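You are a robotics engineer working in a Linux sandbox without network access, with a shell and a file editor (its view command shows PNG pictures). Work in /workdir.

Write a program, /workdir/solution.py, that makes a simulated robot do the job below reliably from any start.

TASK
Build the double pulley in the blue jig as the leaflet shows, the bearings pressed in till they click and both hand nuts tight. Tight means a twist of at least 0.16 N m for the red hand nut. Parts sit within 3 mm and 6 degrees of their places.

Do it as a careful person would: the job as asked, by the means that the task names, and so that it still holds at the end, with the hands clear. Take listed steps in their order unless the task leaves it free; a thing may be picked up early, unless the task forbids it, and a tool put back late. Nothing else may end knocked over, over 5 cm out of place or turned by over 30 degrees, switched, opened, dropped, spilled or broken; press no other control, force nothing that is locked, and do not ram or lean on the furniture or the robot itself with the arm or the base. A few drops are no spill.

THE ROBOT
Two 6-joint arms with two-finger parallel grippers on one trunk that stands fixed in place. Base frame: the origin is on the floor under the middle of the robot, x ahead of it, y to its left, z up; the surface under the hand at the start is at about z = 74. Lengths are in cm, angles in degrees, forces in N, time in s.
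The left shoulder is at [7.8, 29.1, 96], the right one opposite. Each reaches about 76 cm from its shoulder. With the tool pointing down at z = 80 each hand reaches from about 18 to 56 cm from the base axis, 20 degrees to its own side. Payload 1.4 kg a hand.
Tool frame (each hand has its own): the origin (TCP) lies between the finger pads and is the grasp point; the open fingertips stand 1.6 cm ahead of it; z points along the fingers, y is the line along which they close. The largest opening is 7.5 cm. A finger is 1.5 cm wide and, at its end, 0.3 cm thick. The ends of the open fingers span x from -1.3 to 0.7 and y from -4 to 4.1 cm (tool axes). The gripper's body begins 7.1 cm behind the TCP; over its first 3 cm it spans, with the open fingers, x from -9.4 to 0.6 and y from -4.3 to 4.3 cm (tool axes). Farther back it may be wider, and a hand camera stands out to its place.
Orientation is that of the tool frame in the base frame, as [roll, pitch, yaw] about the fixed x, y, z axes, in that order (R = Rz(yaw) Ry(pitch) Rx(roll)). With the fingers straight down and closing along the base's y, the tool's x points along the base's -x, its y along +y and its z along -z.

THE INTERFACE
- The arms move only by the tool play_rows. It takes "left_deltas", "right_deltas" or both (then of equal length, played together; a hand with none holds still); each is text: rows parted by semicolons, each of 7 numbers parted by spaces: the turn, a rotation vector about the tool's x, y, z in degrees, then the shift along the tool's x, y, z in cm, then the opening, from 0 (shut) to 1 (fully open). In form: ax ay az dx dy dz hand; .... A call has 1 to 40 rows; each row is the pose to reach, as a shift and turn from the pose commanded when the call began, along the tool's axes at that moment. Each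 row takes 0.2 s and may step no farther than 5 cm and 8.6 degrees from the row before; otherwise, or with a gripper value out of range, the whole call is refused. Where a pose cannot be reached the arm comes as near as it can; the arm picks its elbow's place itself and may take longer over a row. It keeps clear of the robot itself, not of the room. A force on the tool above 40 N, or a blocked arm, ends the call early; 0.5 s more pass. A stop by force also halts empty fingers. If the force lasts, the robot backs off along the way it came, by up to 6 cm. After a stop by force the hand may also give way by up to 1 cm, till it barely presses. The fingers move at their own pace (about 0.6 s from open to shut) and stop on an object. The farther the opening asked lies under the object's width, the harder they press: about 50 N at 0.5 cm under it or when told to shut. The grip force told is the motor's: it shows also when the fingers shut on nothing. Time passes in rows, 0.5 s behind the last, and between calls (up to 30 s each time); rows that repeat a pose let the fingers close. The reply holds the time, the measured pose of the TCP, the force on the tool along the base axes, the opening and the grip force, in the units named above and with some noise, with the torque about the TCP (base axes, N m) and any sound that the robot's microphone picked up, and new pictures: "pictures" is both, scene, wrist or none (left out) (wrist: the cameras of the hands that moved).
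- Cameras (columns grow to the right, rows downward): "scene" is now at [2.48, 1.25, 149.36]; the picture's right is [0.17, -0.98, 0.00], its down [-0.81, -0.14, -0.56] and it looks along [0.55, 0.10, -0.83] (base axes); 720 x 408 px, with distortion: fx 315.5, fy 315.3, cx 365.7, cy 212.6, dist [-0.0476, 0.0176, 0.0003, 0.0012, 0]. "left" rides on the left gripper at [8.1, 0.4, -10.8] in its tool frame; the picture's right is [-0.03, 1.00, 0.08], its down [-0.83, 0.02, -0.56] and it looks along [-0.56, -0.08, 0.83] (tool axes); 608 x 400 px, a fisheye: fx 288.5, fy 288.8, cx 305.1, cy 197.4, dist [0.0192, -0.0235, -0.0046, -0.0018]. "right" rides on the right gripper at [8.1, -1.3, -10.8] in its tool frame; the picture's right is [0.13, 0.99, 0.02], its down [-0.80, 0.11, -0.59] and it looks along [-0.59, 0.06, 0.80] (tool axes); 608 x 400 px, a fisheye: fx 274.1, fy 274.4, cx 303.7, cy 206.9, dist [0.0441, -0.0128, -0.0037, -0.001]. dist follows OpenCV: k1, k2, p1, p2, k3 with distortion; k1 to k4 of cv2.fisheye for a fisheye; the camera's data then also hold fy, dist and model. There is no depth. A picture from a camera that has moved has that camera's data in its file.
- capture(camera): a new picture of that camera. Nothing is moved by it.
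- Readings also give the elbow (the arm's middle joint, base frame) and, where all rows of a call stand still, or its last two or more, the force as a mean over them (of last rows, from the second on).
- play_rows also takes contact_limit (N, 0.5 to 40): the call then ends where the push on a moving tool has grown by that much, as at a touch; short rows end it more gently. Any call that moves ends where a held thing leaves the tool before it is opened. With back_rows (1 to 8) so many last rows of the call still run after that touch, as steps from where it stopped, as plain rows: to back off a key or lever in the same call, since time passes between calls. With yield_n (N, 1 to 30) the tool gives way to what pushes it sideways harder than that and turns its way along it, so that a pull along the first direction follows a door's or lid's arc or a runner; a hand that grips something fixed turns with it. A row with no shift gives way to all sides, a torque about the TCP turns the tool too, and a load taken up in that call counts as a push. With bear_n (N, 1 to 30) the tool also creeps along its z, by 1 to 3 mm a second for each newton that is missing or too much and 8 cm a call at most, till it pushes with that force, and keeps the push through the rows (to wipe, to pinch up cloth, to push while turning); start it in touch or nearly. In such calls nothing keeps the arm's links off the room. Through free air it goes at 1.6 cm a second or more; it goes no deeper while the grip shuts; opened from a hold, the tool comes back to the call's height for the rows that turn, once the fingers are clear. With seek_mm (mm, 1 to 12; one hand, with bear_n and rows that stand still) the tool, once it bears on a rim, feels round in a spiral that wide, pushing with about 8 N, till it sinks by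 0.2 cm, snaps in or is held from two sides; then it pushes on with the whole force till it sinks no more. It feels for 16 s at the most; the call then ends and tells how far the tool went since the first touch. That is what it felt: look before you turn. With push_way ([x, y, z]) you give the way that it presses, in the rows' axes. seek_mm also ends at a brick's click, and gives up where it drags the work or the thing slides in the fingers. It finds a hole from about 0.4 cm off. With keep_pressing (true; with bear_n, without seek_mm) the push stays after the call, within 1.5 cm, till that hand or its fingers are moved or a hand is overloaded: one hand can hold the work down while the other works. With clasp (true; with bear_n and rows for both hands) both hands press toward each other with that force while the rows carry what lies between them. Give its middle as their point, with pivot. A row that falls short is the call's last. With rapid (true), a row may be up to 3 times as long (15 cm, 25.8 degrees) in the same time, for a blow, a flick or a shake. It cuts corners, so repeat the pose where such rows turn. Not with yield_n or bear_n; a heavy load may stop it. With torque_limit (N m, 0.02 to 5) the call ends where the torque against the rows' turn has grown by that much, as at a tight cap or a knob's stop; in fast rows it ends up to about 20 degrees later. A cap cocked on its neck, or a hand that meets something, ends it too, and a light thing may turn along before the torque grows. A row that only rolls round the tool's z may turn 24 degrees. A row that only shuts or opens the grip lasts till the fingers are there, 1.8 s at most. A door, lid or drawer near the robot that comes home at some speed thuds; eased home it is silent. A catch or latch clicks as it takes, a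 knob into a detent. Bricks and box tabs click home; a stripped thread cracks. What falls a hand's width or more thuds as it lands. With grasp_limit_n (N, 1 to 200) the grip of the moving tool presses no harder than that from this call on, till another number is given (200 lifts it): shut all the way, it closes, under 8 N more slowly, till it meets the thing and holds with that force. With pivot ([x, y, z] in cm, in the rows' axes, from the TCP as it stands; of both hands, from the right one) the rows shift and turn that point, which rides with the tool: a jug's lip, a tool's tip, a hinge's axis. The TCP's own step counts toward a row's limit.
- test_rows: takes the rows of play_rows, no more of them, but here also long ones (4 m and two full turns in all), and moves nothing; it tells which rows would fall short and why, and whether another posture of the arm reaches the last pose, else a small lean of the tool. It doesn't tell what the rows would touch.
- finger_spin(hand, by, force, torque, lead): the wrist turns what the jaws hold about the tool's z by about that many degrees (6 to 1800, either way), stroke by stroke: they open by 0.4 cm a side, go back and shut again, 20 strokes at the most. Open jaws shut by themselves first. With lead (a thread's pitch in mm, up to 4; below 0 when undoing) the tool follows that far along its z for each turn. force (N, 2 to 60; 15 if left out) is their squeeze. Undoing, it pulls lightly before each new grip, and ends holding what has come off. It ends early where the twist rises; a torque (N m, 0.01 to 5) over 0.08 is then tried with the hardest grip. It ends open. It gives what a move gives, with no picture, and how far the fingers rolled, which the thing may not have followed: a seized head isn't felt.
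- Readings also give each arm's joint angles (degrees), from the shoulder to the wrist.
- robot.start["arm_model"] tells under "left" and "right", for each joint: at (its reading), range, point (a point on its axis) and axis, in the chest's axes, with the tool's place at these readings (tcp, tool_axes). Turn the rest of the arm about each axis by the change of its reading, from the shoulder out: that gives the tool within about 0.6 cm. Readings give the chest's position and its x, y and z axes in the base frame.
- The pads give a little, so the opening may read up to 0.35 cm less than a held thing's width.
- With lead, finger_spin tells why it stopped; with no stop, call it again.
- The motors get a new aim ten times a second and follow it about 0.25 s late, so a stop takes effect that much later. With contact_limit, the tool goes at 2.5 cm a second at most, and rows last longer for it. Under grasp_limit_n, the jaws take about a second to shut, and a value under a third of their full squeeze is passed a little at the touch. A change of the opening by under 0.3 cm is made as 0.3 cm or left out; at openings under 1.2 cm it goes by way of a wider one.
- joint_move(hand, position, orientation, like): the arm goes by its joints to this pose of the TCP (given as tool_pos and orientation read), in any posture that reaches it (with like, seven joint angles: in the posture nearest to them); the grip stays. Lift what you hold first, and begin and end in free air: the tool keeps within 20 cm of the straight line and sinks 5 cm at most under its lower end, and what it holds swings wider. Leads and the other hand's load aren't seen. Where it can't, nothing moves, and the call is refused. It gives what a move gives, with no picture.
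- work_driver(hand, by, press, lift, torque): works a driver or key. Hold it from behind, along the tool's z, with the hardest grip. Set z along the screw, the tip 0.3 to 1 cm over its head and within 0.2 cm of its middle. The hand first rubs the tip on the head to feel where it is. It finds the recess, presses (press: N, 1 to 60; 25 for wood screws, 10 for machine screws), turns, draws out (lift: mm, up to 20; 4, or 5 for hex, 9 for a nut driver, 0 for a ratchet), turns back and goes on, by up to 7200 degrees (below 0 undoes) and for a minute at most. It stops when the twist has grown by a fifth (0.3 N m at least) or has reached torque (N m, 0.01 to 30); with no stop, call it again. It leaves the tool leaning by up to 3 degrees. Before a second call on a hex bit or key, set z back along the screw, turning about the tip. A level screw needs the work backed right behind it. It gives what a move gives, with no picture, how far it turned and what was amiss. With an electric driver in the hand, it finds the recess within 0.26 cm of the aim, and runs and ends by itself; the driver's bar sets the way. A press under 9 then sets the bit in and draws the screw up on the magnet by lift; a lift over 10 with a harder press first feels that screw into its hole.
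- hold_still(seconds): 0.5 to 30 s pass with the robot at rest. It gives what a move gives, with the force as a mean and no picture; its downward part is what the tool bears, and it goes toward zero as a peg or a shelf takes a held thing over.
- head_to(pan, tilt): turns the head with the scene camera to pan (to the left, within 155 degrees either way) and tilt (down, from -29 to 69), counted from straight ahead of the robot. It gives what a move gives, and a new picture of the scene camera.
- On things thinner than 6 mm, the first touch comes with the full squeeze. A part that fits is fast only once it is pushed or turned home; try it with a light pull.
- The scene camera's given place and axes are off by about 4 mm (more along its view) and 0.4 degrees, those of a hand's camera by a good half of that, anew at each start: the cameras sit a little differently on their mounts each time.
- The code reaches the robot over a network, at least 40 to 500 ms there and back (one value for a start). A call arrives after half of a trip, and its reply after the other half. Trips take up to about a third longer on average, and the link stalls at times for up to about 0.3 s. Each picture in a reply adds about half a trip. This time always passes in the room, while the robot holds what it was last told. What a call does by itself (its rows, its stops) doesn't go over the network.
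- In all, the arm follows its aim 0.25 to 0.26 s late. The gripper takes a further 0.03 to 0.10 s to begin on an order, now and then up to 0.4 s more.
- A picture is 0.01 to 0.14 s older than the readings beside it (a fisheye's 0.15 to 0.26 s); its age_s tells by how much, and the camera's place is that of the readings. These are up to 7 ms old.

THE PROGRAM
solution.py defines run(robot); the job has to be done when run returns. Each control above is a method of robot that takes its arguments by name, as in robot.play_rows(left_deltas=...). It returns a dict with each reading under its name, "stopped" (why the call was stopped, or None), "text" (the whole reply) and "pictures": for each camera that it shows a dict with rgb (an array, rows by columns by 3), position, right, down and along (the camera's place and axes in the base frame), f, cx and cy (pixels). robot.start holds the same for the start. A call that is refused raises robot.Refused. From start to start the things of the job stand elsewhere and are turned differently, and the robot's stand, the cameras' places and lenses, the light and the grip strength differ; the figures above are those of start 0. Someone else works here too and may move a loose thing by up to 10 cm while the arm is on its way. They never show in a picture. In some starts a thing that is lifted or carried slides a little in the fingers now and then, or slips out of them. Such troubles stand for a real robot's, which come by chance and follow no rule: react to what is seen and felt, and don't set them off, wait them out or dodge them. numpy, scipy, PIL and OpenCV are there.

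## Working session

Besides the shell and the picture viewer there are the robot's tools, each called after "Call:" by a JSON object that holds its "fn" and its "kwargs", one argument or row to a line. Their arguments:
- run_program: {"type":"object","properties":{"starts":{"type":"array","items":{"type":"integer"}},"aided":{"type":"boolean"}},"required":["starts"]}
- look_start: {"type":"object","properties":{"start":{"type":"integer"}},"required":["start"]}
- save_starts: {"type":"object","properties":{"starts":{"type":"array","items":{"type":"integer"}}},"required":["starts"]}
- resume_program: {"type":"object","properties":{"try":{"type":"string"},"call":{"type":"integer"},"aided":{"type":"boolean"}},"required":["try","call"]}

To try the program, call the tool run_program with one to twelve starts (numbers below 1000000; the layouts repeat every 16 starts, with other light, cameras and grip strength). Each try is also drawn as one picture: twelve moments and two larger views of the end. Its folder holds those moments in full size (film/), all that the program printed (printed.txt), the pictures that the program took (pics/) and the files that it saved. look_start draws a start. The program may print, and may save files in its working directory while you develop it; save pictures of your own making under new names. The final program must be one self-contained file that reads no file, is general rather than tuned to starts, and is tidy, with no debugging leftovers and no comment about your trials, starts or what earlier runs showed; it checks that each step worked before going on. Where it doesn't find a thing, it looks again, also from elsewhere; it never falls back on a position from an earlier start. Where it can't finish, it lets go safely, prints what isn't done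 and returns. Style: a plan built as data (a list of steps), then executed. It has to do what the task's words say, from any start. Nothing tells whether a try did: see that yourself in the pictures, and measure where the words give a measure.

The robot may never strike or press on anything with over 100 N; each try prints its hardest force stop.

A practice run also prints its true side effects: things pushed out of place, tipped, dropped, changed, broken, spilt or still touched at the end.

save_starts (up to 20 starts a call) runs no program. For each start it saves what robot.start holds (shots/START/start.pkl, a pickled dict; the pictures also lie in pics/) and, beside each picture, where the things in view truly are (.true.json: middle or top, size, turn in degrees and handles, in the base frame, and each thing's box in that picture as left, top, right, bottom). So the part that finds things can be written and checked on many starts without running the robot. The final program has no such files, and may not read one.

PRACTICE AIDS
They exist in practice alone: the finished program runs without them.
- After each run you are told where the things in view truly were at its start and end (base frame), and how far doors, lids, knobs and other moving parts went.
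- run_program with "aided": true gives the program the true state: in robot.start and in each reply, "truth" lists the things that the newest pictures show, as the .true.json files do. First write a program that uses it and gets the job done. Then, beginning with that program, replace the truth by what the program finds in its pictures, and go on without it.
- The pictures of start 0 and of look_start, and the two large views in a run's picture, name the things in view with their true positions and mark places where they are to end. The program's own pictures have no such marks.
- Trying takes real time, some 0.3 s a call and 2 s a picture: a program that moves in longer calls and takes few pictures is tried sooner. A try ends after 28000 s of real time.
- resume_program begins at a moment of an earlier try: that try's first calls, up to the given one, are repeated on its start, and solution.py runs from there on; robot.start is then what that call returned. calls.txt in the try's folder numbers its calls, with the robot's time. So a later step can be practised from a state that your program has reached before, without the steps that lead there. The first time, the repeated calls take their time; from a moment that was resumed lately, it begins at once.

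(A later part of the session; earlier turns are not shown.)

```bash
cd /workdir && ls && wc -l src/*.py && cat dev/rec.sh dev/tr.sh dev/build.sh && ls runs | tail -12
```

```text
__pycache__
dev
pics
runs
shots
solution.py
src
src_old
start0
    77 src/a_geometry.py
    86 src/b_shapes.py
    81 src/b_sizes.py
    51 src/c_picture.py
   179 src/d_tracking.py
    61 src/e_kinematics.py
   234 src/f_belief.py
   216 src/g_robot.py
   107 src/h_eyes.py
   221 src/i_search.py
   176 src/j_workplace.py
   250 src/k_planner.py
   425 src/l_skills.py
    58 src/m_plan.py
  2222 total
#!/bin/bash
# rec.sh run [from] [to]
grep -E "examined|resting|SETBACK|^[0-9]+ +right " /workdir/runs/$1/trace.txt | awk -v a=${2:-0} -v b=${3:-99999} '$1>=a && $1<=b' | sed -E 's/ +/ /g; s/([[ -])0\./\1./g; s/(examined [A-Za-z]+ [^ ]+)( \.[0-9]+\/t[0-9]+)*/\1/; s/TRUE d/T/; s/(pitch -?[0-9]+) \[.*/\1/' | cut -c1-110
#!/bin/bash
# tr.sh run from to [width]
awk -v a=$2 -v b=$3 '$1>=a && $1<=b' /workdir/runs/$1/trace.txt | grep -v "None \[.stops so far" | sed -E 's/ +/ /g; s/([[ -])0\./\1./g; s/q0\./q./; s/base\[/b[/; s/pinch\[/p[/; s/TRUE d/T/; s/; the commanded.*//' | cut -c1-${4:-140}
#!/bin/bash
# build.sh [final]
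cd /workdir; cat src/[a-z]_*.py > solution.py; [ "$1" = final ] || cat dev/trace.py >> solution.py; [ -f "$1" ] && cat $1 >> solution.py; python -m py_compile solution.py && wc -l solution.py
035_start17
035_start20
035_start22
035_start25
036_start19
036_start20
036_start22
036_start25
037_start18
037_start19
037_start21
037_start23
```

```bash
cd /workdir && cat src/l_skills.py src/m_plan.py
```

```text
# --------------------------------------------------------------------------------------
# Handling the parts.
# --------------------------------------------------------------------------------------


@dataclass
class Seat:
    """Where a part belongs. Heights are those of its foot over the studded plate's."""
    height: float
    mouths: tuple  # the heights at which it has to find a pin or a rim on its way down
    lean: float  # how far it may seem to lean when it lies right
    play: float = 0.6  # how far aside it can be once it is past a mouth
    short: float = 0.0  # how far short of its end it may stay till it is pressed


SEATS = {
    PLATE: Seat(0.0, (0.52,), lean=1.4, play=0.3),
    GUARD: Seat(PLATE_TOP, (2.05,), lean=5),
    BUSH: Seat(PLATE_TOP, (STUD_TOP,), lean=10),
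    WHEEL: Seat(1.2, (STUD_TOP, 2.55), lean=5),
    BEARING: Seat(2.65, (STUD_TOP,), lean=14, short=0.65),
    SPACER: Seat(3.65, (STUD_TOP,), lean=14),
    COVER: Seat(4.65, (STUD_TOP,), lean=3),
    NUT: Seat(6.0, (STUD_TOP,), lean=8),
}
NUT_HOME, THREAD = 5.05, 0.15
SNUG, TIGHT = 0.12, 0.4  # twists in N m; the second is the 0.16 asked for and an allowance for the joints' friction
ON_BEARING = Grip(BEARING.height, 0.0, 1.4)
IN_FINGERS = np.r_[0.02, 0.01, 0.02, np.radians([0.4, 1.0, 0.4])]


class Fitter:
    def __init__(self, robot):
        self.body = Body(robot)
        self.belief, self.workplace = self.body.belief, Workplace(self.body)
        self.fitted, self.clicked, self.snug, self.tried = {}, set(), set(), []

    # Looking.

    def watch(self, arm, thing, stir=spread(0.04, 0.0, 0.0, 0.6)):
        view = View(self.body, arm.side)
        view.follow(thing, stir)
        return view

    def watch_load(self, arm):
        """Make sure that the held thing is still there, and see how it sits in the fingers."""
        if not self.holds(arm):
            raise Setback(f"the {arm.held.kind.name} slipped out of the fingers")
        View(self.body, arm.side).follow(arm.held, IN_FINGERS, arm.place @ pose(PINCH))

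    @staticmethod
    def holds(arm):
        return arm.held is not None and arm.opening > arm.held_width - 0.45

    def survey(self):
        self.workplace.survey()

    # Taking and leaving.

    def take(self, carry):
        thing, arm, name = carry.thing, self.body.use(carry.side), carry.thing.kind.name
        planned = self.belief.place(thing) @ carry.hold
        self.tried.append(planned)
        arm.travel(planned, carry.grip.gap)
        self.workplace.review(self.watch(arm, thing))
        if thing.missing or np.abs(difference(self.belief.place(thing) @ carry.hold, planned) / spread(1.5, 1.5, 15, 15)).max() > 1:
            raise Setback(f"the {name} is not where it was")
        self.close_in(arm, thing, carry.hold)
        self.grasp(arm, thing, carry.grip)
        arm.glide(arm.within_reach(shifted(arm.place, 3 * Z)), stride=0.7)
        self.watch_load(arm)
        return arm

    def close_in(self, arm, thing, hold):
        """Bring the open fingers down around a thing, checking the way by eye."""
        place = self.belief.relative(thing, None).place
        tips = apply(place @ hold, FINGERTIPS)[:, 2].min()
        hold = inverse(place) @ shifted(place @ hold, max(0.1 - tips, 0) * Z)
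        held_up = np.clip(0.25 - tips, 0, 0.15)  # the table may stop the fingertips so much short
        height = clearance = apply(place, thing.kind.rims * self.belief.scale)[:, 2].max() - tips + 0.9
        for attempt in range(9):
            arm.glide(shifted(self.belief.place(thing) @ hold, height * Z), stride=1.0 if height else 0.5)
            if self.watch(arm, thing).misses(thing) and height:
                thing.missing = True
                raise Setback(f"the {thing.kind.name} does not show between the fingers")
            error = difference(arm.place, self.belief.place(thing) @ hold)[:3]
            error[2] -= np.clip(error[2], 0, held_up)
            if not height and np.abs(error).max() < 0.13 + 0.02 * attempt:
                return
            blocked = np.abs(error[:2]).max() > 0.35 + 0.05 * attempt if height else error[2] > 0.6
            height = clearance if blocked else 0.0
        raise Setback(f"the fingers do not get round the {thing.kind.name}")

    def grasp(self, arm, thing, grip):
        arm.shut()
        if abs(arm.opening - grip.width * self.belief.scale) > 0.35:
            width = arm.opening
            arm.open(grip.gap)
            raise Setback(f"the fingers shut to {width:.1f} cm, which does not suit the {thing.kind.name}")
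        load = self.belief.relative(thing, arm.side)
        skew = wrapped(heading(inverse(load.place)[:3, 1]) - 90, 180) * any(grip.skews)
        self.belief.put(thing, arm.side, load @ Estimate(pose(axes=turn(Z, skew))))
        arm.held, arm.grip, arm.held_width, self.workplace.handled = thing, grip, arm.opening, thing
        pinch = pose(apply(arm.place, PINCH))
        self.belief.unsettle(thing, spread(0.12, 0.02, 0.7, 3.0), pinch)
        View(self.body, arm.side).follow(thing, spread(0.03, 0.01, 0.3, 1.2), pinch)

    def release(self, arm):
        thing = arm.held
        self.belief.hand_over(thing, None)
        arm.open(arm.grip.gap)
        return thing

    def set_down(self, arm, place):
        arm.travel(place @ inverse(arm.load))
        for height, stride in ((1.2, 1.0), (-0.1, 0.25)):
            self.watch_load(arm)
            arm.glide(shifted(place @ inverse(arm.load), height * Z), stride)
        self.release(arm)
        arm.rise()

    def move_over(self, carry):
        """Stand a thing at another place on the table."""
        arm, thing = self.take(carry), carry.thing
        _, place = Planner(self.workplace).leave(arm, carry.goal, lift=2.5)
        self.set_down(arm, place)
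        self.belief.lay(thing, pose(self.belief.place(thing)[:3, 3] * [1, 1, 0], place[:3, :3]))
        if not self.watch(arm, thing).shows(thing):
            raise Setback(f"the {thing.kind.name} does not stand where it was put")
        self.workplace.handled = None

    def stand_up_strays(self):
        """Bring whatever has fallen back upright on the table. From upside down, that takes two turns."""
        for _ in range(5):
            self.workplace.account()
            strays = self.workplace.strays()
            if not strays:
                return
            carry, self.workplace.handled = Planner(self.workplace).righting(strays[0]), strays[0]
            if carry.cost > UNFIT:
                raise Setback(f"no hand can get at the fallen {carry.thing.kind.name}")
            self.take(carry)
            self.let_go()
        raise Setback("a fallen part does not stand up")

    def gather(self):
        """Move the parts that the pulley would later bar the hand from."""
        self.stand_up_strays()
        for thing in self.workplace.loose():
            if thing.missing or thing.kind is PLATE:
                continue
            now, later = Planner(self.workplace), Planner(self.workplace, finished=True)
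            place = self.belief.place(thing)
            if later.carry(thing, place, place).cost > now.carry(thing, place, place).cost + 12:
                carry = now.relay(thing, self.seat(thing.kind, 0), later)
                if carry.cost < UNFIT:
                    self.move_over(carry)

    # Fitting.

    @property
    def base(self):
        return self.fitted.get((PLATE, 0), self.workplace.jig)

    def seat_estimate(self, kind, stud, height=None):
        height = (SEATS[kind].height if height is None else height) + (FLOOR if self.base.kind is JIG else 0)
        return self.belief.frame(self.base) @ self.belief.scaled(pose([stud * STUD, 0, height]))

    def seat(self, kind, stud, height=None):
        return self.seat_estimate(kind, stud, height).place

    def landing(self, kind, stud):
        return self.seat(kind, stud, SEATS[kind].height + SEATS[kind].short)

    def fetch(self, kind, stud):
        """Get a part of a kind into a hand that can bring it to its seat, if need be by way of the table."""
        for _ in range(4):
            self.stand_up_strays()
            things = self.workplace.supply(kind)
            if self.workplace.strays():
                continue
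            planner, seat = Planner(self.workplace), self.landing(kind, stud)
            direct = min((planner.carry(thing, self.belief.place(thing), seat) for thing in things), key=lambda c: c.cost)
            relay = planner.relay(direct.thing, seat, planner)
            if min(direct.cost, relay.cost) > UNFIT:
                direct.thing.missing = True
                raise Setback(f"no hand can get at the {kind.name}")
            if direct.cost <= relay.cost:
                return self.take(direct)
            self.move_over(relay)
        raise Setback(f"the {kind.name} does not come within reach")

    def fit(self, kind, stud):
        """Put a part of a kind on its seat: on one of the studs (1 or -1) or midway between them (0)."""
        if self.fell_into_place(kind, stud):
            return
        arm, seat = self.fetch(kind, stud), SEATS[kind]
        cost, landing = Planner(self.workplace).leave(arm, self.landing(kind, stud), lift=7)
        if cost > UNFIT:
            raise Setback(f"the {kind.name} sits badly in the fingers")
        turned = inverse(self.landing(kind, stud)) @ landing

        def goal(height):
            return self.seat(kind, stud, height) @ turned

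        self.tried.append(landing @ inverse(arm.load))
        arm.travel(landing @ inverse(arm.load))
        self.watch_load(arm)
        for mouth in seat.mouths:
            self.enter(arm, goal, mouth, np.clip(mouth - seat.height, 0.45, 1.0))
        self.slide_down(arm, goal, seat.height + seat.short)
        if kind is NUT:
            arm.orbit(arm.place, goal(seat.height)[:3, 3], -30 * eased(10), push=1.5)
        if not self.confirm(arm, self.release(arm), stud, seat.short):
            raise Setback(f"the {kind.name} does not lie on its seat")

    def fell_into_place(self, kind, stud):
        """Whether a part that was lost over its seat has come to lie on it."""
        landing, seat = self.landing(kind, stud), SEATS[kind]
        self.workplace.account(landing)
        for thing in self.workplace.at_hand(kind):
            off = inverse(landing) @ self.belief.place(thing)
            askew = 0 if stud else abs(wrapped(heading(off[:3, 0]), 180))
            if np.abs(off[:3, 3]).max() < 0.5 + seat.short / 2 and tilt(off) < seat.lean + 2 and askew < 8:
                return self.confirm(self.body.in_use, thing, stud, seat.short)
        return False

    def offset(self, thing, goal):
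        return difference(self.belief.place(thing), goal)

    def enter(self, arm, goal, mouth, depth):
        """Lower the held thing so deep past a height at which it has to find a pin or a rim."""
        thing, seat, drift = arm.held, SEATS[arm.held.kind], np.zeros(3)

        def lower():
            arm.glide(shifted(goal(mouth - depth), -drift) @ inverse(arm.load), stride=0.15)

        def passed():
            self.watch_base(arm)
            offset = self.offset(thing, goal(mouth))
            return offset[2] < -depth / 2 and np.abs(offset[:2]).max() < seat.play

        for attempt in range(5):
            for _ in range(3):
                arm.glide(goal(mouth + 0.65) @ inverse(arm.load))
                self.watch_base(arm)
                if np.abs(self.offset(thing, goal(mouth))[:2]).max() < 0.25:
                    break
            lower()
            if passed():
                return
            miss = self.offset(thing, goal(mouth))[:3]
            drift += miss * [1, 1, 0] / (attempt + 2)
            if abs(miss[2]) < depth / 2 and thing.kind is not PLATE:
                resting = self.seat_estimate(thing.kind, 0, mouth - 0.04).inverse() @ self.belief.frame(thing)
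                self.belief.settle(resting, spread(np.inf, 0.08, np.inf, np.inf))
            level = mouth + self.offset(thing, goal(mouth))[2] - 0.15 * depth
            arm.rub(goal(level) @ inverse(arm.load), push=1.0 + depth, radius=0.35 + 0.07 * attempt,
                    twist=min(12 / thing.kind.reach, 5) if thing.kind.period == 180 else 0)
            if passed():
                return
            if self.offset(thing, goal(level))[2] < 0:
                lower()
                if passed():
                    return
        raise Setback(f"the {thing.kind.name} does not go on")

    def stir_base(self):
        """Allow for the play that the studded plate has in the jig."""
        if self.base.kind is PLATE:
            self.belief.unsettle(self.base, spread(0.05, 0, 0, 0.35))

    def watch_base(self, arm):
        self.stir_base()
        self.watch_load(arm)

    def slide_down(self, arm, goal, height):
        """Lower the held thing along its pin. If it binds because the fingers hold it askew, it will sink once they open."""
        arm.glide(goal(height) @ inverse(arm.load), stride=0.3)
        for push in (2.0, 4.0):
            self.watch_base(arm)
            short = self.offset(arm.held, goal(height))[2]
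            if short < 0.35:
                return
            arm.rub(goal(height + short - 0.35) @ inverse(arm.load), push, radius=0.15, twist=0, turns=2)

    def confirm(self, arm, thing, stud, short=0.0):
        """Rise and see whether a thing lies on its seat, or at most so far short of it. If so, it counts as fitted."""
        kind, belief = thing.kind, self.belief
        turned = Estimate(pose(axes=turn(Z, heading(belief.relative(thing, self.base).place[:3, 0]))))
        belief.put(thing, thing.carrier, belief.frame(thing.carrier).inverse() @ self.seat_estimate(kind, stud) @ turned)
        belief.unsettle(thing, spread(0.1, 0.2 + short / 3, 1.5 + 5 * short, 1.5))
        arm.rise()
        self.stir_base()
        shown = self.watch(arm, thing, spread(0.03, 0.05, 0.4, 0.5)).shows(thing)
        seated = (self.seat_estimate(kind, stud) @ turned).inverse() @ belief.frame(thing)
        if not shown or (np.abs(seated.place[:3, 3]) > 0.27 + short * Z).any() or tilt(seated.place) > SEATS[kind].lean:
            return False
        across, upward = 0.2 if kind is PLATE else 0.05, 0.1 if kind is NUT else 0.04
        belief.settle(seated, spread(across, upward + short, 0.4 + 20 * short, np.inf))
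        belief.hand_over(thing, self.base)
        self.fitted[kind, stud], self.workplace.handled = thing, None
        return True

    # Pressing the bearings in.

    def press(self, stud):
        """Push a bearing down, with a fingertip on either side of the stud, until it clicks."""
        bearing, tip = self.fitted[BEARING, stud], FINGERTIPS[0] - 0.15 * X
        _, side, pitch, yaw = Planner(self.workplace).sweep(self.belief.place(bearing), ON_BEARING, 0)
        arm, axes = self.body.use(side), tool_axes(yaw, pitch)

        def over(height):
            foot = self.belief.relative(bearing, self.base).place[2, 3] / self.belief.scale
            return pose(self.seat(BEARING, stud, foot + BEARING.height)[:3, 3] + height * Z - axes @ tip, axes)

        self.tried.append(over(0))
        arm.travel(over(0), 2.8)
        for force in (8, 40):
            if stud not in self.clicked:
                self.straddle(arm, bearing, over)
                if arm.push(tip, force):
                    self.clicked.add(stud)
                arm.open(2.8)
        if stud not in self.clicked:
            raise Setback("the bearing did not click")
        if not self.confirm(arm, bearing, stud):
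            raise Setback("the bearing does not lie on its seat")

    def straddle(self, arm, bearing, over):
        """Set the fingertips on a bearing; `over` gives the tool's pose for a height above it."""
        def look():
            self.watch(arm, bearing, spread(0.005, 0.04, 0.5, 0))
            return np.abs(difference(arm.place, over(0))[:3])

        look()
        for attempt in range(5):
            arm.glide(over(0.6), stride=0.7)
            if look()[:2].max() < 0.3 + 0.1 * attempt:
                arm.gap = ON_BEARING.gap
                arm.glide(over(-0.1), stride=0.15)
                if (look() / [1, 1, 2]).max() < 0.16 + 0.04 * attempt:
                    return
        raise Setback("the fingertips do not get on the bearing")

    # Screwing the nuts down.

    def tighten(self, stud):
        """Screw a hand nut down stroke by stroke: briskly while it runs free, then with feeling."""
        nut, grip = self.fitted[NUT, stud], GRIPS[NUT][0]
        planner, place = Planner(self.workplace), self.belief.place(nut)
        span = 144 if planner.sweep(place, grip, 144)[0] < planner.sweep(place, grip, 72)[0] + 4 else 72
        _, side, pitch, first = planner.sweep(place, grip, span)
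        arm = self.body.use(side)

        def axis():
            return self.belief.place(nut)[:3, 3]

        def hold(yaw):
            return pose(axis()) @ grip.hold(self.belief.scale, yaw, pitch)

        def aligned():
            return first - 28 + wrapped(heading(self.belief.place(nut)[:3, 0]) - first + 28, NUT.period)

        self.tried.append(hold(aligned()))
        arm.travel(hold(aligned()), grip.gap)
        for _ in range(3600 // span):
            self.watch(arm, nut, spread(0.01, 0.03, 0.1, 1.5))
            for _ in range(3):
                arm.glide(hold(aligned()))
                if np.abs(difference(arm.place, hold(aligned()))[:3]).max() < 0.25:
                    break
            yaw = aligned()
            arm.shut()
            if abs(arm.opening - grip.width * self.belief.scale) > 0.35:
                raise Setback("the fingers missed the hand nut")
            before = arm.place
            tight = self.stroke(arm, nut, hold(yaw), yaw - first + span)
            by = np.degrees(difference(arm.place, before)[5])
            screwed = Estimate(pose(by / 360 * THREAD * Z, turn(Z, by)))
            self.belief.put(nut, self.base, self.belief.relative(nut, self.base) @ screwed)
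            self.stir_base()
            arm.open(grip.gap)
            if tight:
                arm.rise()
                self.watch(arm, nut, spread(0.01, 0.03, 0.1, 3))
                if self.belief.relative(nut, self.base).place[2, 3] > (NUT_HOME + 0.25) * self.belief.scale:
                    raise Setback("the hand nut jams above the plate")
                return
            back = aligned() - yaw - by
            arm.orbit(hold(yaw + by), axis(), back * np.r_[eased(int(abs(back) / 5.2) + 1), 1])
        raise Setback("the hand nut does not get tight")

    def stroke(self, arm, nut, start, room):
        """Turn the gripped nut clockwise by about as much as there is room. Returns whether it is tight."""
        axis, idle, stopped = self.belief.place(nut)[:3, 3], max(arm.twist, 0), None
        if nut in self.snug:
            for by in np.arange(1.5, min(room + 10, 36), 1.5):
                if arm.orbit(start, axis, [-by], push=3.0):
                    raise Setback("the hand was stopped at the hand nut")
                if arm.twist - idle > TIGHT:
                    return True
        else:
            stopped = arm.orbit(start, axis, -np.arange(4, room + 2, 4), push=2.5, torque_limit=0.2)
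        (self.snug.add if stopped or arm.twist - idle > SNUG else self.snug.discard)(nut)
        return False

    # Ending.

    def let_go(self):
        """Leave both hands empty and clear of everything."""
        for arm in self.body.arms.values():
            if self.holds(arm):
                self.set_down(arm, Planner(self.workplace).resting(arm))
            elif arm.held:
                self.release(arm)
            elif not arm.gap:
                arm.open(arm.opening + 2)
            arm.rise()

    def withdraw(self):
        for arm in self.body.arms.values():
            arm.park()


# --------------------------------------------------------------------------------------
# The plan, in the leaflet's order.
# --------------------------------------------------------------------------------------

TRIES = 7


@dataclass
class Step:
    text: str
    action: object
    arguments: tuple = ()


def build_plan():
    def on_both_studs(text, action, *arguments):
        return [Step(text.format(name), action, (*arguments, stud)) for name, stud in (("first", 1), ("second", -1))]

    return [
        Step("find the jig and the parts", Fitter.survey),
        Step("bring out the parts that lie behind the jig", Fitter.gather),
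        Step("lay the studded plate in the jig", Fitter.fit, (PLATE, 0)),
        Step("stand the guard on its pins", Fitter.fit, (GUARD, 0)),
        *on_both_studs("put the {} bush on", Fitter.fit, BUSH),
        *on_both_studs("put the {} wheel on", Fitter.fit, WHEEL),
        *on_both_studs("put the {} bearing on", Fitter.fit, BEARING),
        *on_both_studs("press the {} bearing in till it clicks", Fitter.press),
        *on_both_studs("put the {} spacer on", Fitter.fit, SPACER),
        Step("lay the drilled plate on", Fitter.fit, (COVER, 0)),
        *on_both_studs("put the {} hand nut on", Fitter.fit, NUT),
        *on_both_studs("tighten the {} hand nut", Fitter.tighten),
        Step("make sure that the first hand nut is still tight", Fitter.tighten, (1,)),
        Step("take the hands away", Fitter.withdraw),
    ]


def carry_out(fitter, step):
    """Try a step until it works, beginning each try with empty hands. Returns whether it did."""
    fitter.tried = []
    for _ in range(TRIES):
        try:
            fitter.let_go()
            fitter.workplace.failed = list(fitter.tried)
            step.action(fitter, *step.arguments)
            return True
        except Setback as setback:
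            print(f"To {step.text}: {setback}.")
    return False


def run(robot):
    fitter, plan = Fitter(robot), build_plan()
    for index, step in enumerate(plan):
        if not carry_out(fitter, step):
            carry_out(fitter, plan[-1])
            print("Not done:", "; ".join(left.text for left in plan[index:-1] or plan[-1:]) + ".")
            return
    print("The pulley is built.")
```

```bash
cd /workdir && cat src/j_workplace.py src/k_planner.py
```

```text
# --------------------------------------------------------------------------------------
# The workplace: what lies where, and the looking around that keeps this up to date.
# --------------------------------------------------------------------------------------

PARTS = [PLATE, GUARD, COVER] + 2 * [BUSH, WHEEL, BEARING, SPACER, NUT]


class Workplace:
    def __init__(self, body):
        self.body, self.belief = body, body.belief
        self.jig, self.parts = self.belief.add(JIG), [self.belief.add(kind) for kind in PARTS]
        self.area = BEFORE_ROBOT  # the cells where parts may lie
        self.to_leaflet = None  # for each cell, how far it lies before the leaflet's foot
        self.rest = None  # the pose of the rest on which the drilled plate waits
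        self.failed = []  # the tool poses with which the present step has been tried in vain
        self.handled = None  # the thing last reached for, until it is seen where it lies

    def loose(self, kind=None):
        return [thing for thing in self.parts if thing.carrier is None and kind in (None, thing.kind)]

    def at_hand(self, kind):
        return [thing for thing in self.loose(kind) if not thing.missing]

    def overview(self, pan):
        for arm in self.body.arms.values():
            arm.park()
        self.body.call("head_to", pan=pan, tilt=58)
        return View(self.body, "scene")

    def outlook(self, side, bearing, radius):
        """A view from a hand's camera, from high up."""
        position = (SHOULDERS[side] + turn(Z, bearing) @ X * radius) * [1, 1, 0] + (self.belief.table + 22) * Z
        self.body.use(side).travel(pose(position, tool_axes(bearing, 15)), FULL_OPENING)
        return View(self.body, side)

    def survey(self):
        """Find the jig, the table's edges and the parts, and learn how each arm misreads itself."""
        for pan in (0, -25, 25):
            if self.jig.missing:
                self.chart_table(Chart(self.overview(pan), BEFORE_ROBOT))
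        if self.jig.missing:
            raise Setback("the jig is nowhere to be seen")
        for side, shoulder in SHOULDERS.items():
            bearing = heading(self.belief.place(self.jig)[:3, 3] - shoulder)
            self.outlook(side, bearing, 30).align()
            view = self.outlook(side, bearing + shoulder[1], 34)
            view.track_all()
            self.review(view, afresh=(BEARING, SPACER))

    def chart_table(self, chart):
        chart.find(self.jig)
        if self.jig.missing:
            return
        jig = self.belief.relative(self.jig, None).place
        along, behind, _ = np.moveaxis(apply(inverse(jig), GROUND) * np.sign(jig[0, 1]), -1, 0)
        chart.area = chart.table_top(fringe=0) & (np.hypot(along, behind) < 55) & (np.abs(GROUND[..., 1]) < 72)
        chart.find_missing()
        top = chart.table_top(fringe=5)
        leaflet = ~top & (behind > 8) & (np.abs(along) < 32)
        self.area, self.to_leaflet = top & (np.hypot(along, behind) < 62), depth_in(~leaflet) - depth_in(leaflet)

    def review(self, view, afresh=()):
        """Search a picture for the loose things that are not where they were, and for all of some kinds."""
        for thing in self.loose():
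            if view.shows(thing) or view.misses(thing):
                thing.missing = thing.kind in afresh or not view.shows(thing)
        if any(thing.missing for thing in self.parts):
            Chart(view, self.area).find_missing()
        for cover in self.loose(COVER):
            place = None if cover.missing else self.belief.relative(cover, None).place
            if place is not None and cover is not self.handled and abs(place[2, 3] - COVER.raised) < 0.45:
                self.rest = place

    def lookouts(self, near):
        """Views in which to search: first of the place where a thing was last, then of everywhere."""
        if near is not None:
            side = min(SHOULDERS, key=lambda side: np.linalg.norm(near - SHOULDERS[side]))
            offset = near - SHOULDERS[side]
            for back in (20, 12):
                yield self.outlook(side, heading(offset), max(np.hypot(*offset[:2]) - back, 22))
        yield self.overview(heading(self.belief.place(self.jig)[:3, 3]))
        for side, radius, bearing in itertools.product(SHOULDERS, (24, 40), (-50, -20, 10, 40)):
            yield self.outlook(side, bearing * np.sign(SHOULDERS[side][1]), radius)

    def account(self, bound_for=None):
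        """Find out what became of the thing last handled. If it was over the pose it was bound for, it may lie there."""
        thing = self.handled
        if thing:
            near = None if thing.local is None else self.belief.place(thing)[:3, 3]
            was_over = near is not None and bound_for is not None and np.linalg.norm(near[:2] - bound_for[:2, 3]) < 3
            if not (was_over and self.examine(thing, bound_for)):
                self.hunt(thing, near)
        self.handled = None

    def hunt(self, thing, near):
        """Find a thing again, wherever and however it lies."""
        thing.local, thing.missing, examined = None, True, []
        for index, view in enumerate(self.lookouts(near)):
            view.track_all()
            guesses = [pose(point - thing.kind.middle) for point in Chart(view, self.area).blobs(thing.kind)]
            self.review(view, afresh=(BEARING, SPACER) if index > 2 else ())
            if not thing.missing:
                guesses.insert(0, self.belief.place(thing))
            for guess in guesses:
                if all(np.linalg.norm((guess - other)[:3, 3]) > 2 for other in examined):
                    examined.append(guess)
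                    if self.examine(thing, guess):
                        return
                thing.local, thing.missing = None, True
        raise Setback(f"no {thing.kind.name} is to be seen")

    def examine(self, thing, guess):
        """Look closely from several sides for a thing near a pose. Returns whether it is there, and takes in how it lies."""
        kind, belief, thing.local, thing.missing = thing.kind, self.belief, None, True
        side, tools = Planner(self).viewpoints(apply(guess, kind.middle), kind)
        if not tools:
            return False
        arm, views = self.body.use(side), []
        for tool in tools:
            arm.travel(tool, FULL_OPENING)
            arm.glide(tool, stride=1.0)
            views.append(View(self.body, side))
            views[-1].track_all()
            views[-1].keep()
        quality, place = self.best_lie(thing, guess, [Chart(view, self.area) for view in views])
        place = inverse(belief.place(None)) @ place
        stands = tilt(place) < 12 and abs(place[2, 3]) < 0.4
        if quality < (0.4 if stands else 0.45):
            return False
        if stands:
            belief.lay(thing, pose(place[:3, 3] * [1, 1, 0], turn(Z, heading(place[:3, 0]))))
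        else:
            belief.toss(thing, place, 8)
        views[-1].kept, thing.missing = None, False
        views[-1].track(thing)
        return True

    def best_lie(self, thing, guess, charts):
        """The pose near a guess, any way up, at which a thing shows best in several charts, and how well it does."""
        kind, scale = thing.kind, self.belief.scale
        places = lying_poses(kind, apply(guess, kind.middle), charts, scale)[:24]
        places += [shifted(guess, up * Z) for up in (self.belief.table - guess[2, 3], -0.5, 0, 0.7, 1.4, 2.1)]
        for count in (8, 4, 1):
            trials = sorted((self.trial(thing, place, charts) for place in places), key=lambda trial: -trial[0])[:count]
            places = [place @ over for _, place in trials for over in (np.eye(4), pose(kind.height * scale * Z, turn(X, 180)))]
        return trials[0][0], min(places, key=tilt) if kind.reversible else places[0]

    def trial(self, thing, place, charts):
        """How well a thing shows in several charts once it is fitted near a pose, and its fitted pose."""
        with self.belief.supposing():
            self.belief.toss(thing, inverse(self.belief.place(None)) @ place, 22)
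            for chart in charts:
                self.belief.unsettle(thing, spread(0.16, 0.1, 3.5 / thing.kind.reach, 3.5 / thing.kind.reach))
                chart.view.track(thing)
            place, sightings = self.belief.place(thing), [chart.view.seen[thing] for chart in charts if chart.view.seen[thing]]
            matched = sum(seen.quality * seen.count * ramp(seen.surprise, 11, 4) for seen in sightings)
            edges = matched / (sum(seen.count for seen in sightings) + 40)
            colour = np.mean([chart.agreement(thing) for chart in charts])
            sunk = self.belief.table - apply(place, thing.kind.rims * self.belief.scale)[:, 2].min()
            return edges * ramp(colour, -0.3, 0.55) * ramp(sunk, 1.0, 0.3), place

    def strays(self):
        """The loose things that lie askew, or on the jig."""
        def astray(place):
            on_jig = (np.abs(apply(inverse(self.belief.place(self.jig)), place[:3, 3])[:2]) < JIG.outline.max(axis=0)).all()
            return tilt(place) > 8 or on_jig
        return [thing for thing in self.at_hand(None) if astray(self.belief.place(thing))]

    def supply(self, kind):
        """The loose things of a kind whose place is known; if there is none, one is searched for."""
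        if not self.at_hand(kind):
            self.handled = self.loose(kind)[0]
            self.account()
        return self.at_hand(kind)


# --------------------------------------------------------------------------------------
# Choosing an arm and a hold. Every choice has a cost, and the cheapest is taken.
# --------------------------------------------------------------------------------------

UNFIT = 60.0  # from this cost on, a choice is not to be tried
CAMERA = np.array([8.4, 0, -11.4])
PITCHES = np.arange(0, 51, 5)
LOW_PITCHES = (-30, 48)  # between these the hand clears the table while its fingertips touch it


@dataclass(eq=False)
class Grip:
    """A way to take a part: with the fingertips so far above its foot, at a spot of this width."""
    low: float
    width: float
    gap: float
    yaws: tuple = (0,)
    rolls: tuple = (0,)
    along: float = 0.0
    steepest: float = 50.0  # at a greater pitch the camera sees the part's seat too flat
    skews: tuple = (0,)  # turns by which the fingers may come askew; shutting them turns the part straight
    leeway: float = 0.35  # how far from the width the shut fingers may stop

    def hold(self, scale, yaw, pitch, roll=0.0):
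        """The tool's pose in the part's frame."""
        axes = turn(Z, yaw) @ turn(X, roll) @ tool_axes(0, pitch)
        height = self.low * scale - ((FINGERTIPS - PINCH) @ axes[2]).min() - self.width / 2 * abs(axes[2, 1])
        return pose([self.along * scale, 0, height] - axes @ PINCH, axes)


GRIPS = {
    PLATE: [Grip(2.6, 0.9, 4.0, yaws=tuple(range(0, 360, 15)), along=STUD, steepest=30)],
    GUARD: [Grip(2.7, 1.35, 3.5, yaws=(90,)), Grip(2.7, 4.15, 6.0)],
    BUSH: [Grip(1.15, 1.62, 3.5)],
    WHEEL: [Grip(0.4, 6.9, FULL_OPENING)],
    BEARING: [Grip(0.3, 2.45, 4.0)],
    SPACER: [Grip(0.3, 1.78, 3.5)],
    COVER: [Grip(-0.05, 4.32, 5.7, rolls=(-4, 0, 4)),
            Grip(-0.05, 4.32, 7.0, rolls=(-4, 0, 4), skews=(-28, -20, -10, 10, 20, 28))],
    NUT: [Grip(1.13, 3.9, 6.0)],
}


def hand_spheres(gap):
    """Spheres that fill the fingers, the gripper, the wrist and the camera, as rows of centre and radius."""
    rows = [[*CAMERA, 2.3], [-4.4, 0, -16.6, 4.5], [-4.4, 0, -24, 5]]
    rows += [[x, 3.0 * side, -9.8, 3.0] for x in (-6.5, -2.3) for side in BOTH]
    for z, count in ((1.45, 2), (0.8, 3), (0, 3), (-1, 4), (-2, 4), (-3.2, 4), (-5, 5)):
        radius = np.interp(z, FINGER_FRONT[4:, 1], FINGER_FRONT[4:, 0]) / 2
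        front = np.interp(z, FINGER_PAD[3:, 1], FINGER_PAD[3:, 0])
        rows += [[x, side * (gap / 2 + radius), z, radius]
                 for x in np.linspace(front + radius, FINGER_PAD[0, 0] - radius, count) for side in BOTH]
    return np.array(rows)


@dataclass
class Block:
    """An obstacle: a box around a pose, with its upright edges rounded."""
    place: np.ndarray
    half: np.ndarray
    corner: float = 0.0

    def distance(self, points):
        beyond = np.abs(apply(inverse(self.place), points)) - self.half + [self.corner, self.corner, 0]
        aside = np.linalg.norm(np.maximum(beyond[..., :2], 0), axis=-1) + np.minimum(beyond[..., :2].max(axis=-1), 0)
        both = np.stack([aside - self.corner, beyond[..., 2]])
        return np.linalg.norm(np.maximum(both, 0), axis=0) + np.minimum(both.max(axis=0), 0)


ROBOT_SHELF = Block(pose([0, 0, 85]), np.array([18, 42, 15]))


@dataclass
class Carry:
    """How to bring a thing to a pose with one hand."""
    cost: float
    thing: Thing
    side: str = None
    grip: Grip = None
    hold: np.ndarray = None
    goal: np.ndarray = None


class Planner:
    """Rates tool poses in the workplace as it is now, or with the finished pulley in the jig."""

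    def __init__(self, workplace, finished=False):
        self.workplace, self.belief, self.rated = workplace, workplace.belief, {}
        self.blocks, scale = [ROBOT_SHELF], self.belief.scale
        for thing in self.belief.known():
            for prism in thing.kind.prisms if thing.carrier not in SHOULDERS else []:
                half = np.r_[np.ptp(prism.loops[0], axis=0), prism.high - prism.low] / 2 * scale
                corner = half[:2].min() * (len(prism.loops[0]) > 16)
                self.blocks.append(Block(self.belief.place(thing) @ pose(prism.centre * scale), half, corner))
        if workplace.rest is not None:
            self.blocks.append(Block(self.belief.place(None) @ workplace.rest @ pose(-0.9 * Z), np.array([5.5, 4, 0.4]), 3))
        if finished:
            self.blocks.append(Block(self.belief.place(workplace.jig) @ pose(4.7 * Z), np.array([8.1, 3.5, 4.7]), 3.5))

    def awkwardness(self, side, tools):
        """The cost of the arm's posture at tool poses: near its joints' ends, or stretched."""
        angles = self.belief.angles_for(side, tools)
        margin = joint_margin(angles)
        return (np.maximum(14 - margin, 0) ** 2 / 25 + np.maximum(58 - angles[:, 2], 0) ** 2 / 120
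                + np.maximum(38 - angles[:, 2], 0) ** 2 / 4 + (angles[:, 5] / 90) ** 2 + UNFIT * (margin < 1.5))

    def crowding(self, tools, gap):
        """The cost of what the hand comes near at tool poses."""
        spheres = hand_spheres(gap)
        centres, radii = spheres[:, :3] @ tools[:, :3, :3].transpose(0, 2, 1) + tools[:, None, :3, 3], spheres[:, 3]
        heights = centres[..., 2] - self.belief.table
        distances = [0.87 * self.workplace.to_leaflet[cells(centres)] + 0.45 * heights, heights + 9 * (spheres[:, 2] > 0.5)]
        distances += [block.distance(centres) for block in self.blocks if block.distance(tools[0, :3, 3]) < 22]
        wanted = np.clip(radii, 0.7, 1.5)
        lacks = np.array([np.maximum(1 - (distance - radii) / wanted, 0).max(axis=1) for distance in distances])
        return (2 * lacks ** 2 + 40 * np.maximum(lacks - 1, 0)).sum(axis=0)

    def staleness(self, tools):
        """The cost of being like a tool pose that was tried in vain."""
        gaps = (tools[:, None] - np.reshape(self.workplace.failed, (-1, 4, 4))) / [0.4, 0.4, 0.4, 4]
        return 4 * np.exp(-np.square(gaps).sum(axis=(2, 3))).sum(axis=1)

    def costs(self, side, tools, gap, lift):
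        """The cost of working at tool poses and of rising from them by so much."""
        flat = tools.reshape(-1, 4, 4)
        costs = np.maximum(self.awkwardness(side, flat), self.awkwardness(side, pose(lift * Z) @ flat))
        rolled = np.degrees(np.abs(flat[:, 2, 1])) / 4
        costs += ((pitch_of(flat) - 15) / 20) ** 2 + np.minimum(rolled ** 2, 20 + rolled) + self.staleness(flat)
        if (costs < UNFIT).any():
            costs[costs < UNFIT] += self.crowding(flat[costs < UNFIT], gap)
        return costs.reshape(tools.shape[:-2])

    def rate(self, side, kind, grip, place, skews=(0,)):
        """All holds of a grip, and their costs with the part at a pose. Holds in a column are alike for the part."""
        key = side, grip, place.tobytes(), skews
        if key not in self.rated:
            turns = np.array(list(itertools.product(range(0, 360, kind.period or 15), skews)))
            holds = [grip.hold(self.belief.scale, *angles) for angles in itertools.product(grip.yaws, PITCHES, grip.rolls)]
            holds = np.array([pose(axes=turn(Z, angle)) @ holds for angle in turns.sum(axis=1)])
            if np.linalg.norm((place - self.belief.place(self.workplace.jig))[:2, 3]) < 6:
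                costs = 2 * self.costs(side, place @ holds, grip.gap, lift=7) + np.maximum(pitch_of(holds) - grip.steepest, 0)
            else:
                costs = self.costs(side, place @ holds, grip.gap, lift=2.5)
            self.rated[key] = holds, costs + 0.35 * np.abs(turns[:, 1:])
        return self.rated[key]

    def carry(self, thing, start, goal):
        """The best way to bring a thing from one pose to another with one hand."""
        options = []
        for side, grip in itertools.product(SHOULDERS, GRIPS[thing.kind]):
            holds, taking = self.rate(side, thing.kind, grip, start, grip.skews)
            totals = taking + self.rate(side, thing.kind, grip, goal)[1].min(axis=0)
            options.append(Carry(totals.min(), thing, side, grip, holds[np.unravel_index(totals.argmin(), totals.shape)], goal))
        return min(options, key=lambda option: option.cost)

    def leave(self, arm, place, lift):
        """The cost and the best of the poses that look the same as a given one, for the thing in a hand."""
        places = np.array([place @ pose(axes=turn(Z, yaw)) for yaw in range(0, 360, arm.held.kind.period or 10)])
        costs = self.costs(arm.side, places @ inverse(arm.load), arm.grip.gap, lift)
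        return costs.min(), places[costs.argmin()]

    def free_points(self, kind):
        """Points on the bare table, spread over the arms' reach, with room for a part and the fingers."""
        points = GROUND[::6, ::6] + (self.belief.table + 0.5) * Z
        inland = depth_in(self.workplace.area)[::6, ::6]
        room = np.min([inland, *(block.distance(points) for block in self.blocks)], axis=0)
        merit = np.minimum(room - kind.reach, 4) + ramp(inland, 0, 10) - np.linalg.norm((points[..., :2] - [38, 0]) / [15, 30], axis=-1)
        merit[room < min(kind.reach + 1, room.max())] = -np.inf
        for _ in range(10):
            point = points[np.unravel_index(merit.argmax(), merit.shape)]
            if np.isfinite(merit.max()):
                yield point - 0.5 * Z
            merit[np.linalg.norm(points - point, axis=-1) < 7] = -np.inf

    def relay(self, thing, goal, later):
        """The best first leg of a way that leads by a place on the table; `later` rates taking it up again."""
        options = [Carry(np.inf, thing)]
        for point, yaw in itertools.product(later.free_points(thing.kind), range(0, thing.kind.period or 1, 30)):
            place = pose(point, turn(Z, yaw))
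            options.append(self.carry(thing, self.belief.place(thing), place))
            options[-1].cost += max(self.carry(thing, place, goal).cost, later.carry(thing, place, place).cost / 2)
            options[-1].cost += 4 + 5 * thing.kind.raised
        return min(options, key=lambda option: option.cost)

    def righting(self, thing):
        """The best way to take a thing that lies askew: if it can be, so that the hand can then turn it upright."""
        kind, place, options = thing.kind, self.belief.place(thing), [Carry(np.inf, thing)]
        ways = [(grip, pose(np.array([grip.along, 0, grip.low + 0.7]) * self.belief.scale)) for grip in GRIPS[kind]]
        if kind is not PLATE:
            ways.append((Grip(0, kind.height, kind.height + 2), pose(kind.middle * self.belief.scale, turn(X, 90))))
        for side, (grip, spot) in itertools.product(SHOULDERS, ways):
            yaws = {sum(turns) % 360 for turns in itertools.product(grip.yaws, range(0, 360, kind.period or 10), (0, 180))}
            holds = np.array([spot @ pose(axes=tool_axes(0, pitch)) @ pose(-PINCH) for pitch in range(-180, 180, 4)])
            holds = np.vstack([pose(spot[:3, 3], turn(Z, yaw)) @ pose(-spot[:3, 3]) @ holds for yaw in yaws])
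            holds = holds[(place @ holds)[:, 2, 2] < -0.6]
            if len(holds):
                beyond = pitch_of(holds) - np.clip(pitch_of(holds), *LOW_PITCHES)
                lean = np.degrees(np.arccos(np.cos(np.radians(beyond)) * spot[2, 2]))
                costs = self.costs(side, place @ holds, grip.gap, lift=2.5) + 0.35 * (lean - max(tilt(place) - 90, 0))
                loose = replace(grip, skews=(0,), leeway=min(0.7 * grip.width, 1.2))
                options.append(Carry(costs.min(), thing, side, loose, holds[costs.argmin()], place))
        return min(options, key=lambda option: option.cost)

    def resting(self, arm):
        """The best pose in which to lay the held thing on the table, as nearly upright as the hand can turn it.
        If that leaves it on its side, it is laid where a hand can take it for the next turn."""
        kind, load, scale, options = arm.held.kind, arm.load, self.belief.scale, []
        upright, spare = pitch_of(inverse(load)), 4.5 * max(apply(inverse(load), PINCH)[2] - 1.2, 0)
        axes = tool_axes(0, np.clip(upright, LOW_PITCHES[0] - spare, LOW_PITCHES[1] + spare))
        if kind.height < kind.reach and abs(load[1, 2]) > 0.7:
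            # A flat thing that is held by its faces is leaned so far that it tips on to its foot.
            leanings = [turn(X, roll) @ tool_axes(0, pitch_of(arm.place)) for roll in (-35, 35)]
            axes = min(leanings, key=lambda axes: tilt(pose(axes=axes) @ load))
        lowest = (np.vstack([apply(load, kind.rims * scale), FINGERTIPS]) @ axes[2]).min()
        tool = pose(-(axes @ apply(load, kind.middle * scale)) * [1, 1, 0] - lowest * Z, axes)
        retake = tool if tilt(tool @ load) < 30 else pose(tool[:3, 3], tool_axes(heading(-(tool @ load)[:3, 2]), 45))
        for point in self.free_points(kind):
            spots = np.array([pose(point, turn(Z, yaw)) for yaw in range(0, 360, 15)])
            later = np.min([self.costs(side, spots @ retake, arm.grip.gap, lift=2.5) for side in SHOULDERS], axis=0)
            costs = self.costs(arm.side, spots @ tool, arm.grip.gap, lift=2.5) + np.minimum(later, 30) + 0.3 * len(options)
            options.append((costs.min(), spots[costs.argmin()] @ tool @ load))
        return min(options, key=lambda option: option[0])[1]

    def viewpoints(self, point, kind):
        """An arm, and tool poses from which its camera sees a thing at a point from near by and from different sides."""
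        yaws, stances = np.arange(0, 360, 15), [(20, 0, 4), (20, 0, 8), (30, 7, 5), (35, 14, 7)]
        tools = np.array([[pose(point, turn(Z, yaw)) @ pose([-back, 0, kind.reach + up], tool_axes(0, pitch))
                           for pitch, back, up in stances] for yaw in yaws])
        radii = {side: np.linalg.norm((point - shoulder)[:2]) for side, shoulder in SHOULDERS.items()}
        side, chosen = min((side for side in radii if radii[side] > 22), key=radii.get), []
        sight_lines = np.linspace(point, tools[..., :3, :3] @ CAMERA + tools[..., :3, 3], 20)[1 + int(kind.reach):]
        hidden = np.min([block.distance(sight_lines) for block in self.blocks], axis=(0, 1)) < -0.2
        costs = self.costs(side, tools, FULL_OPENING, lift=2.5) + 1.5 * np.arange(len(stances)) + 25 * hidden
        while len(chosen) < 3 and costs.min() < UNFIT:
            best = np.unravel_index(costs.argmin(), costs.shape)
            chosen.append(tools[best])
            costs += 20 * ramp(np.abs(wrapped(yaws - yaws[best[0]])), 60, 0)[:, None]
        return side, chosen

    def sweep(self, place, grip, span):
        """The cost, arm, pitch and first yaw with which a hand best goes clockwise round a part by a span."""
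        options, yaws = [], np.arange(-180, 180, 12)
        for side, pitch in itertools.product(SHOULDERS, (5, 10, 15, 20, 25, 30)):
            holds = np.array([grip.hold(self.belief.scale, yaw, pitch) for yaw in yaws])
            costs = self.costs(side, pose(place[:3, 3]) @ holds, grip.gap, lift=1)
            worst = np.max([np.roll(costs, shift) for shift in range(span // 12 + 1)], axis=0)
            options.append((worst.min(), side, pitch, yaws[worst.argmin()]))
        return min(options)
```

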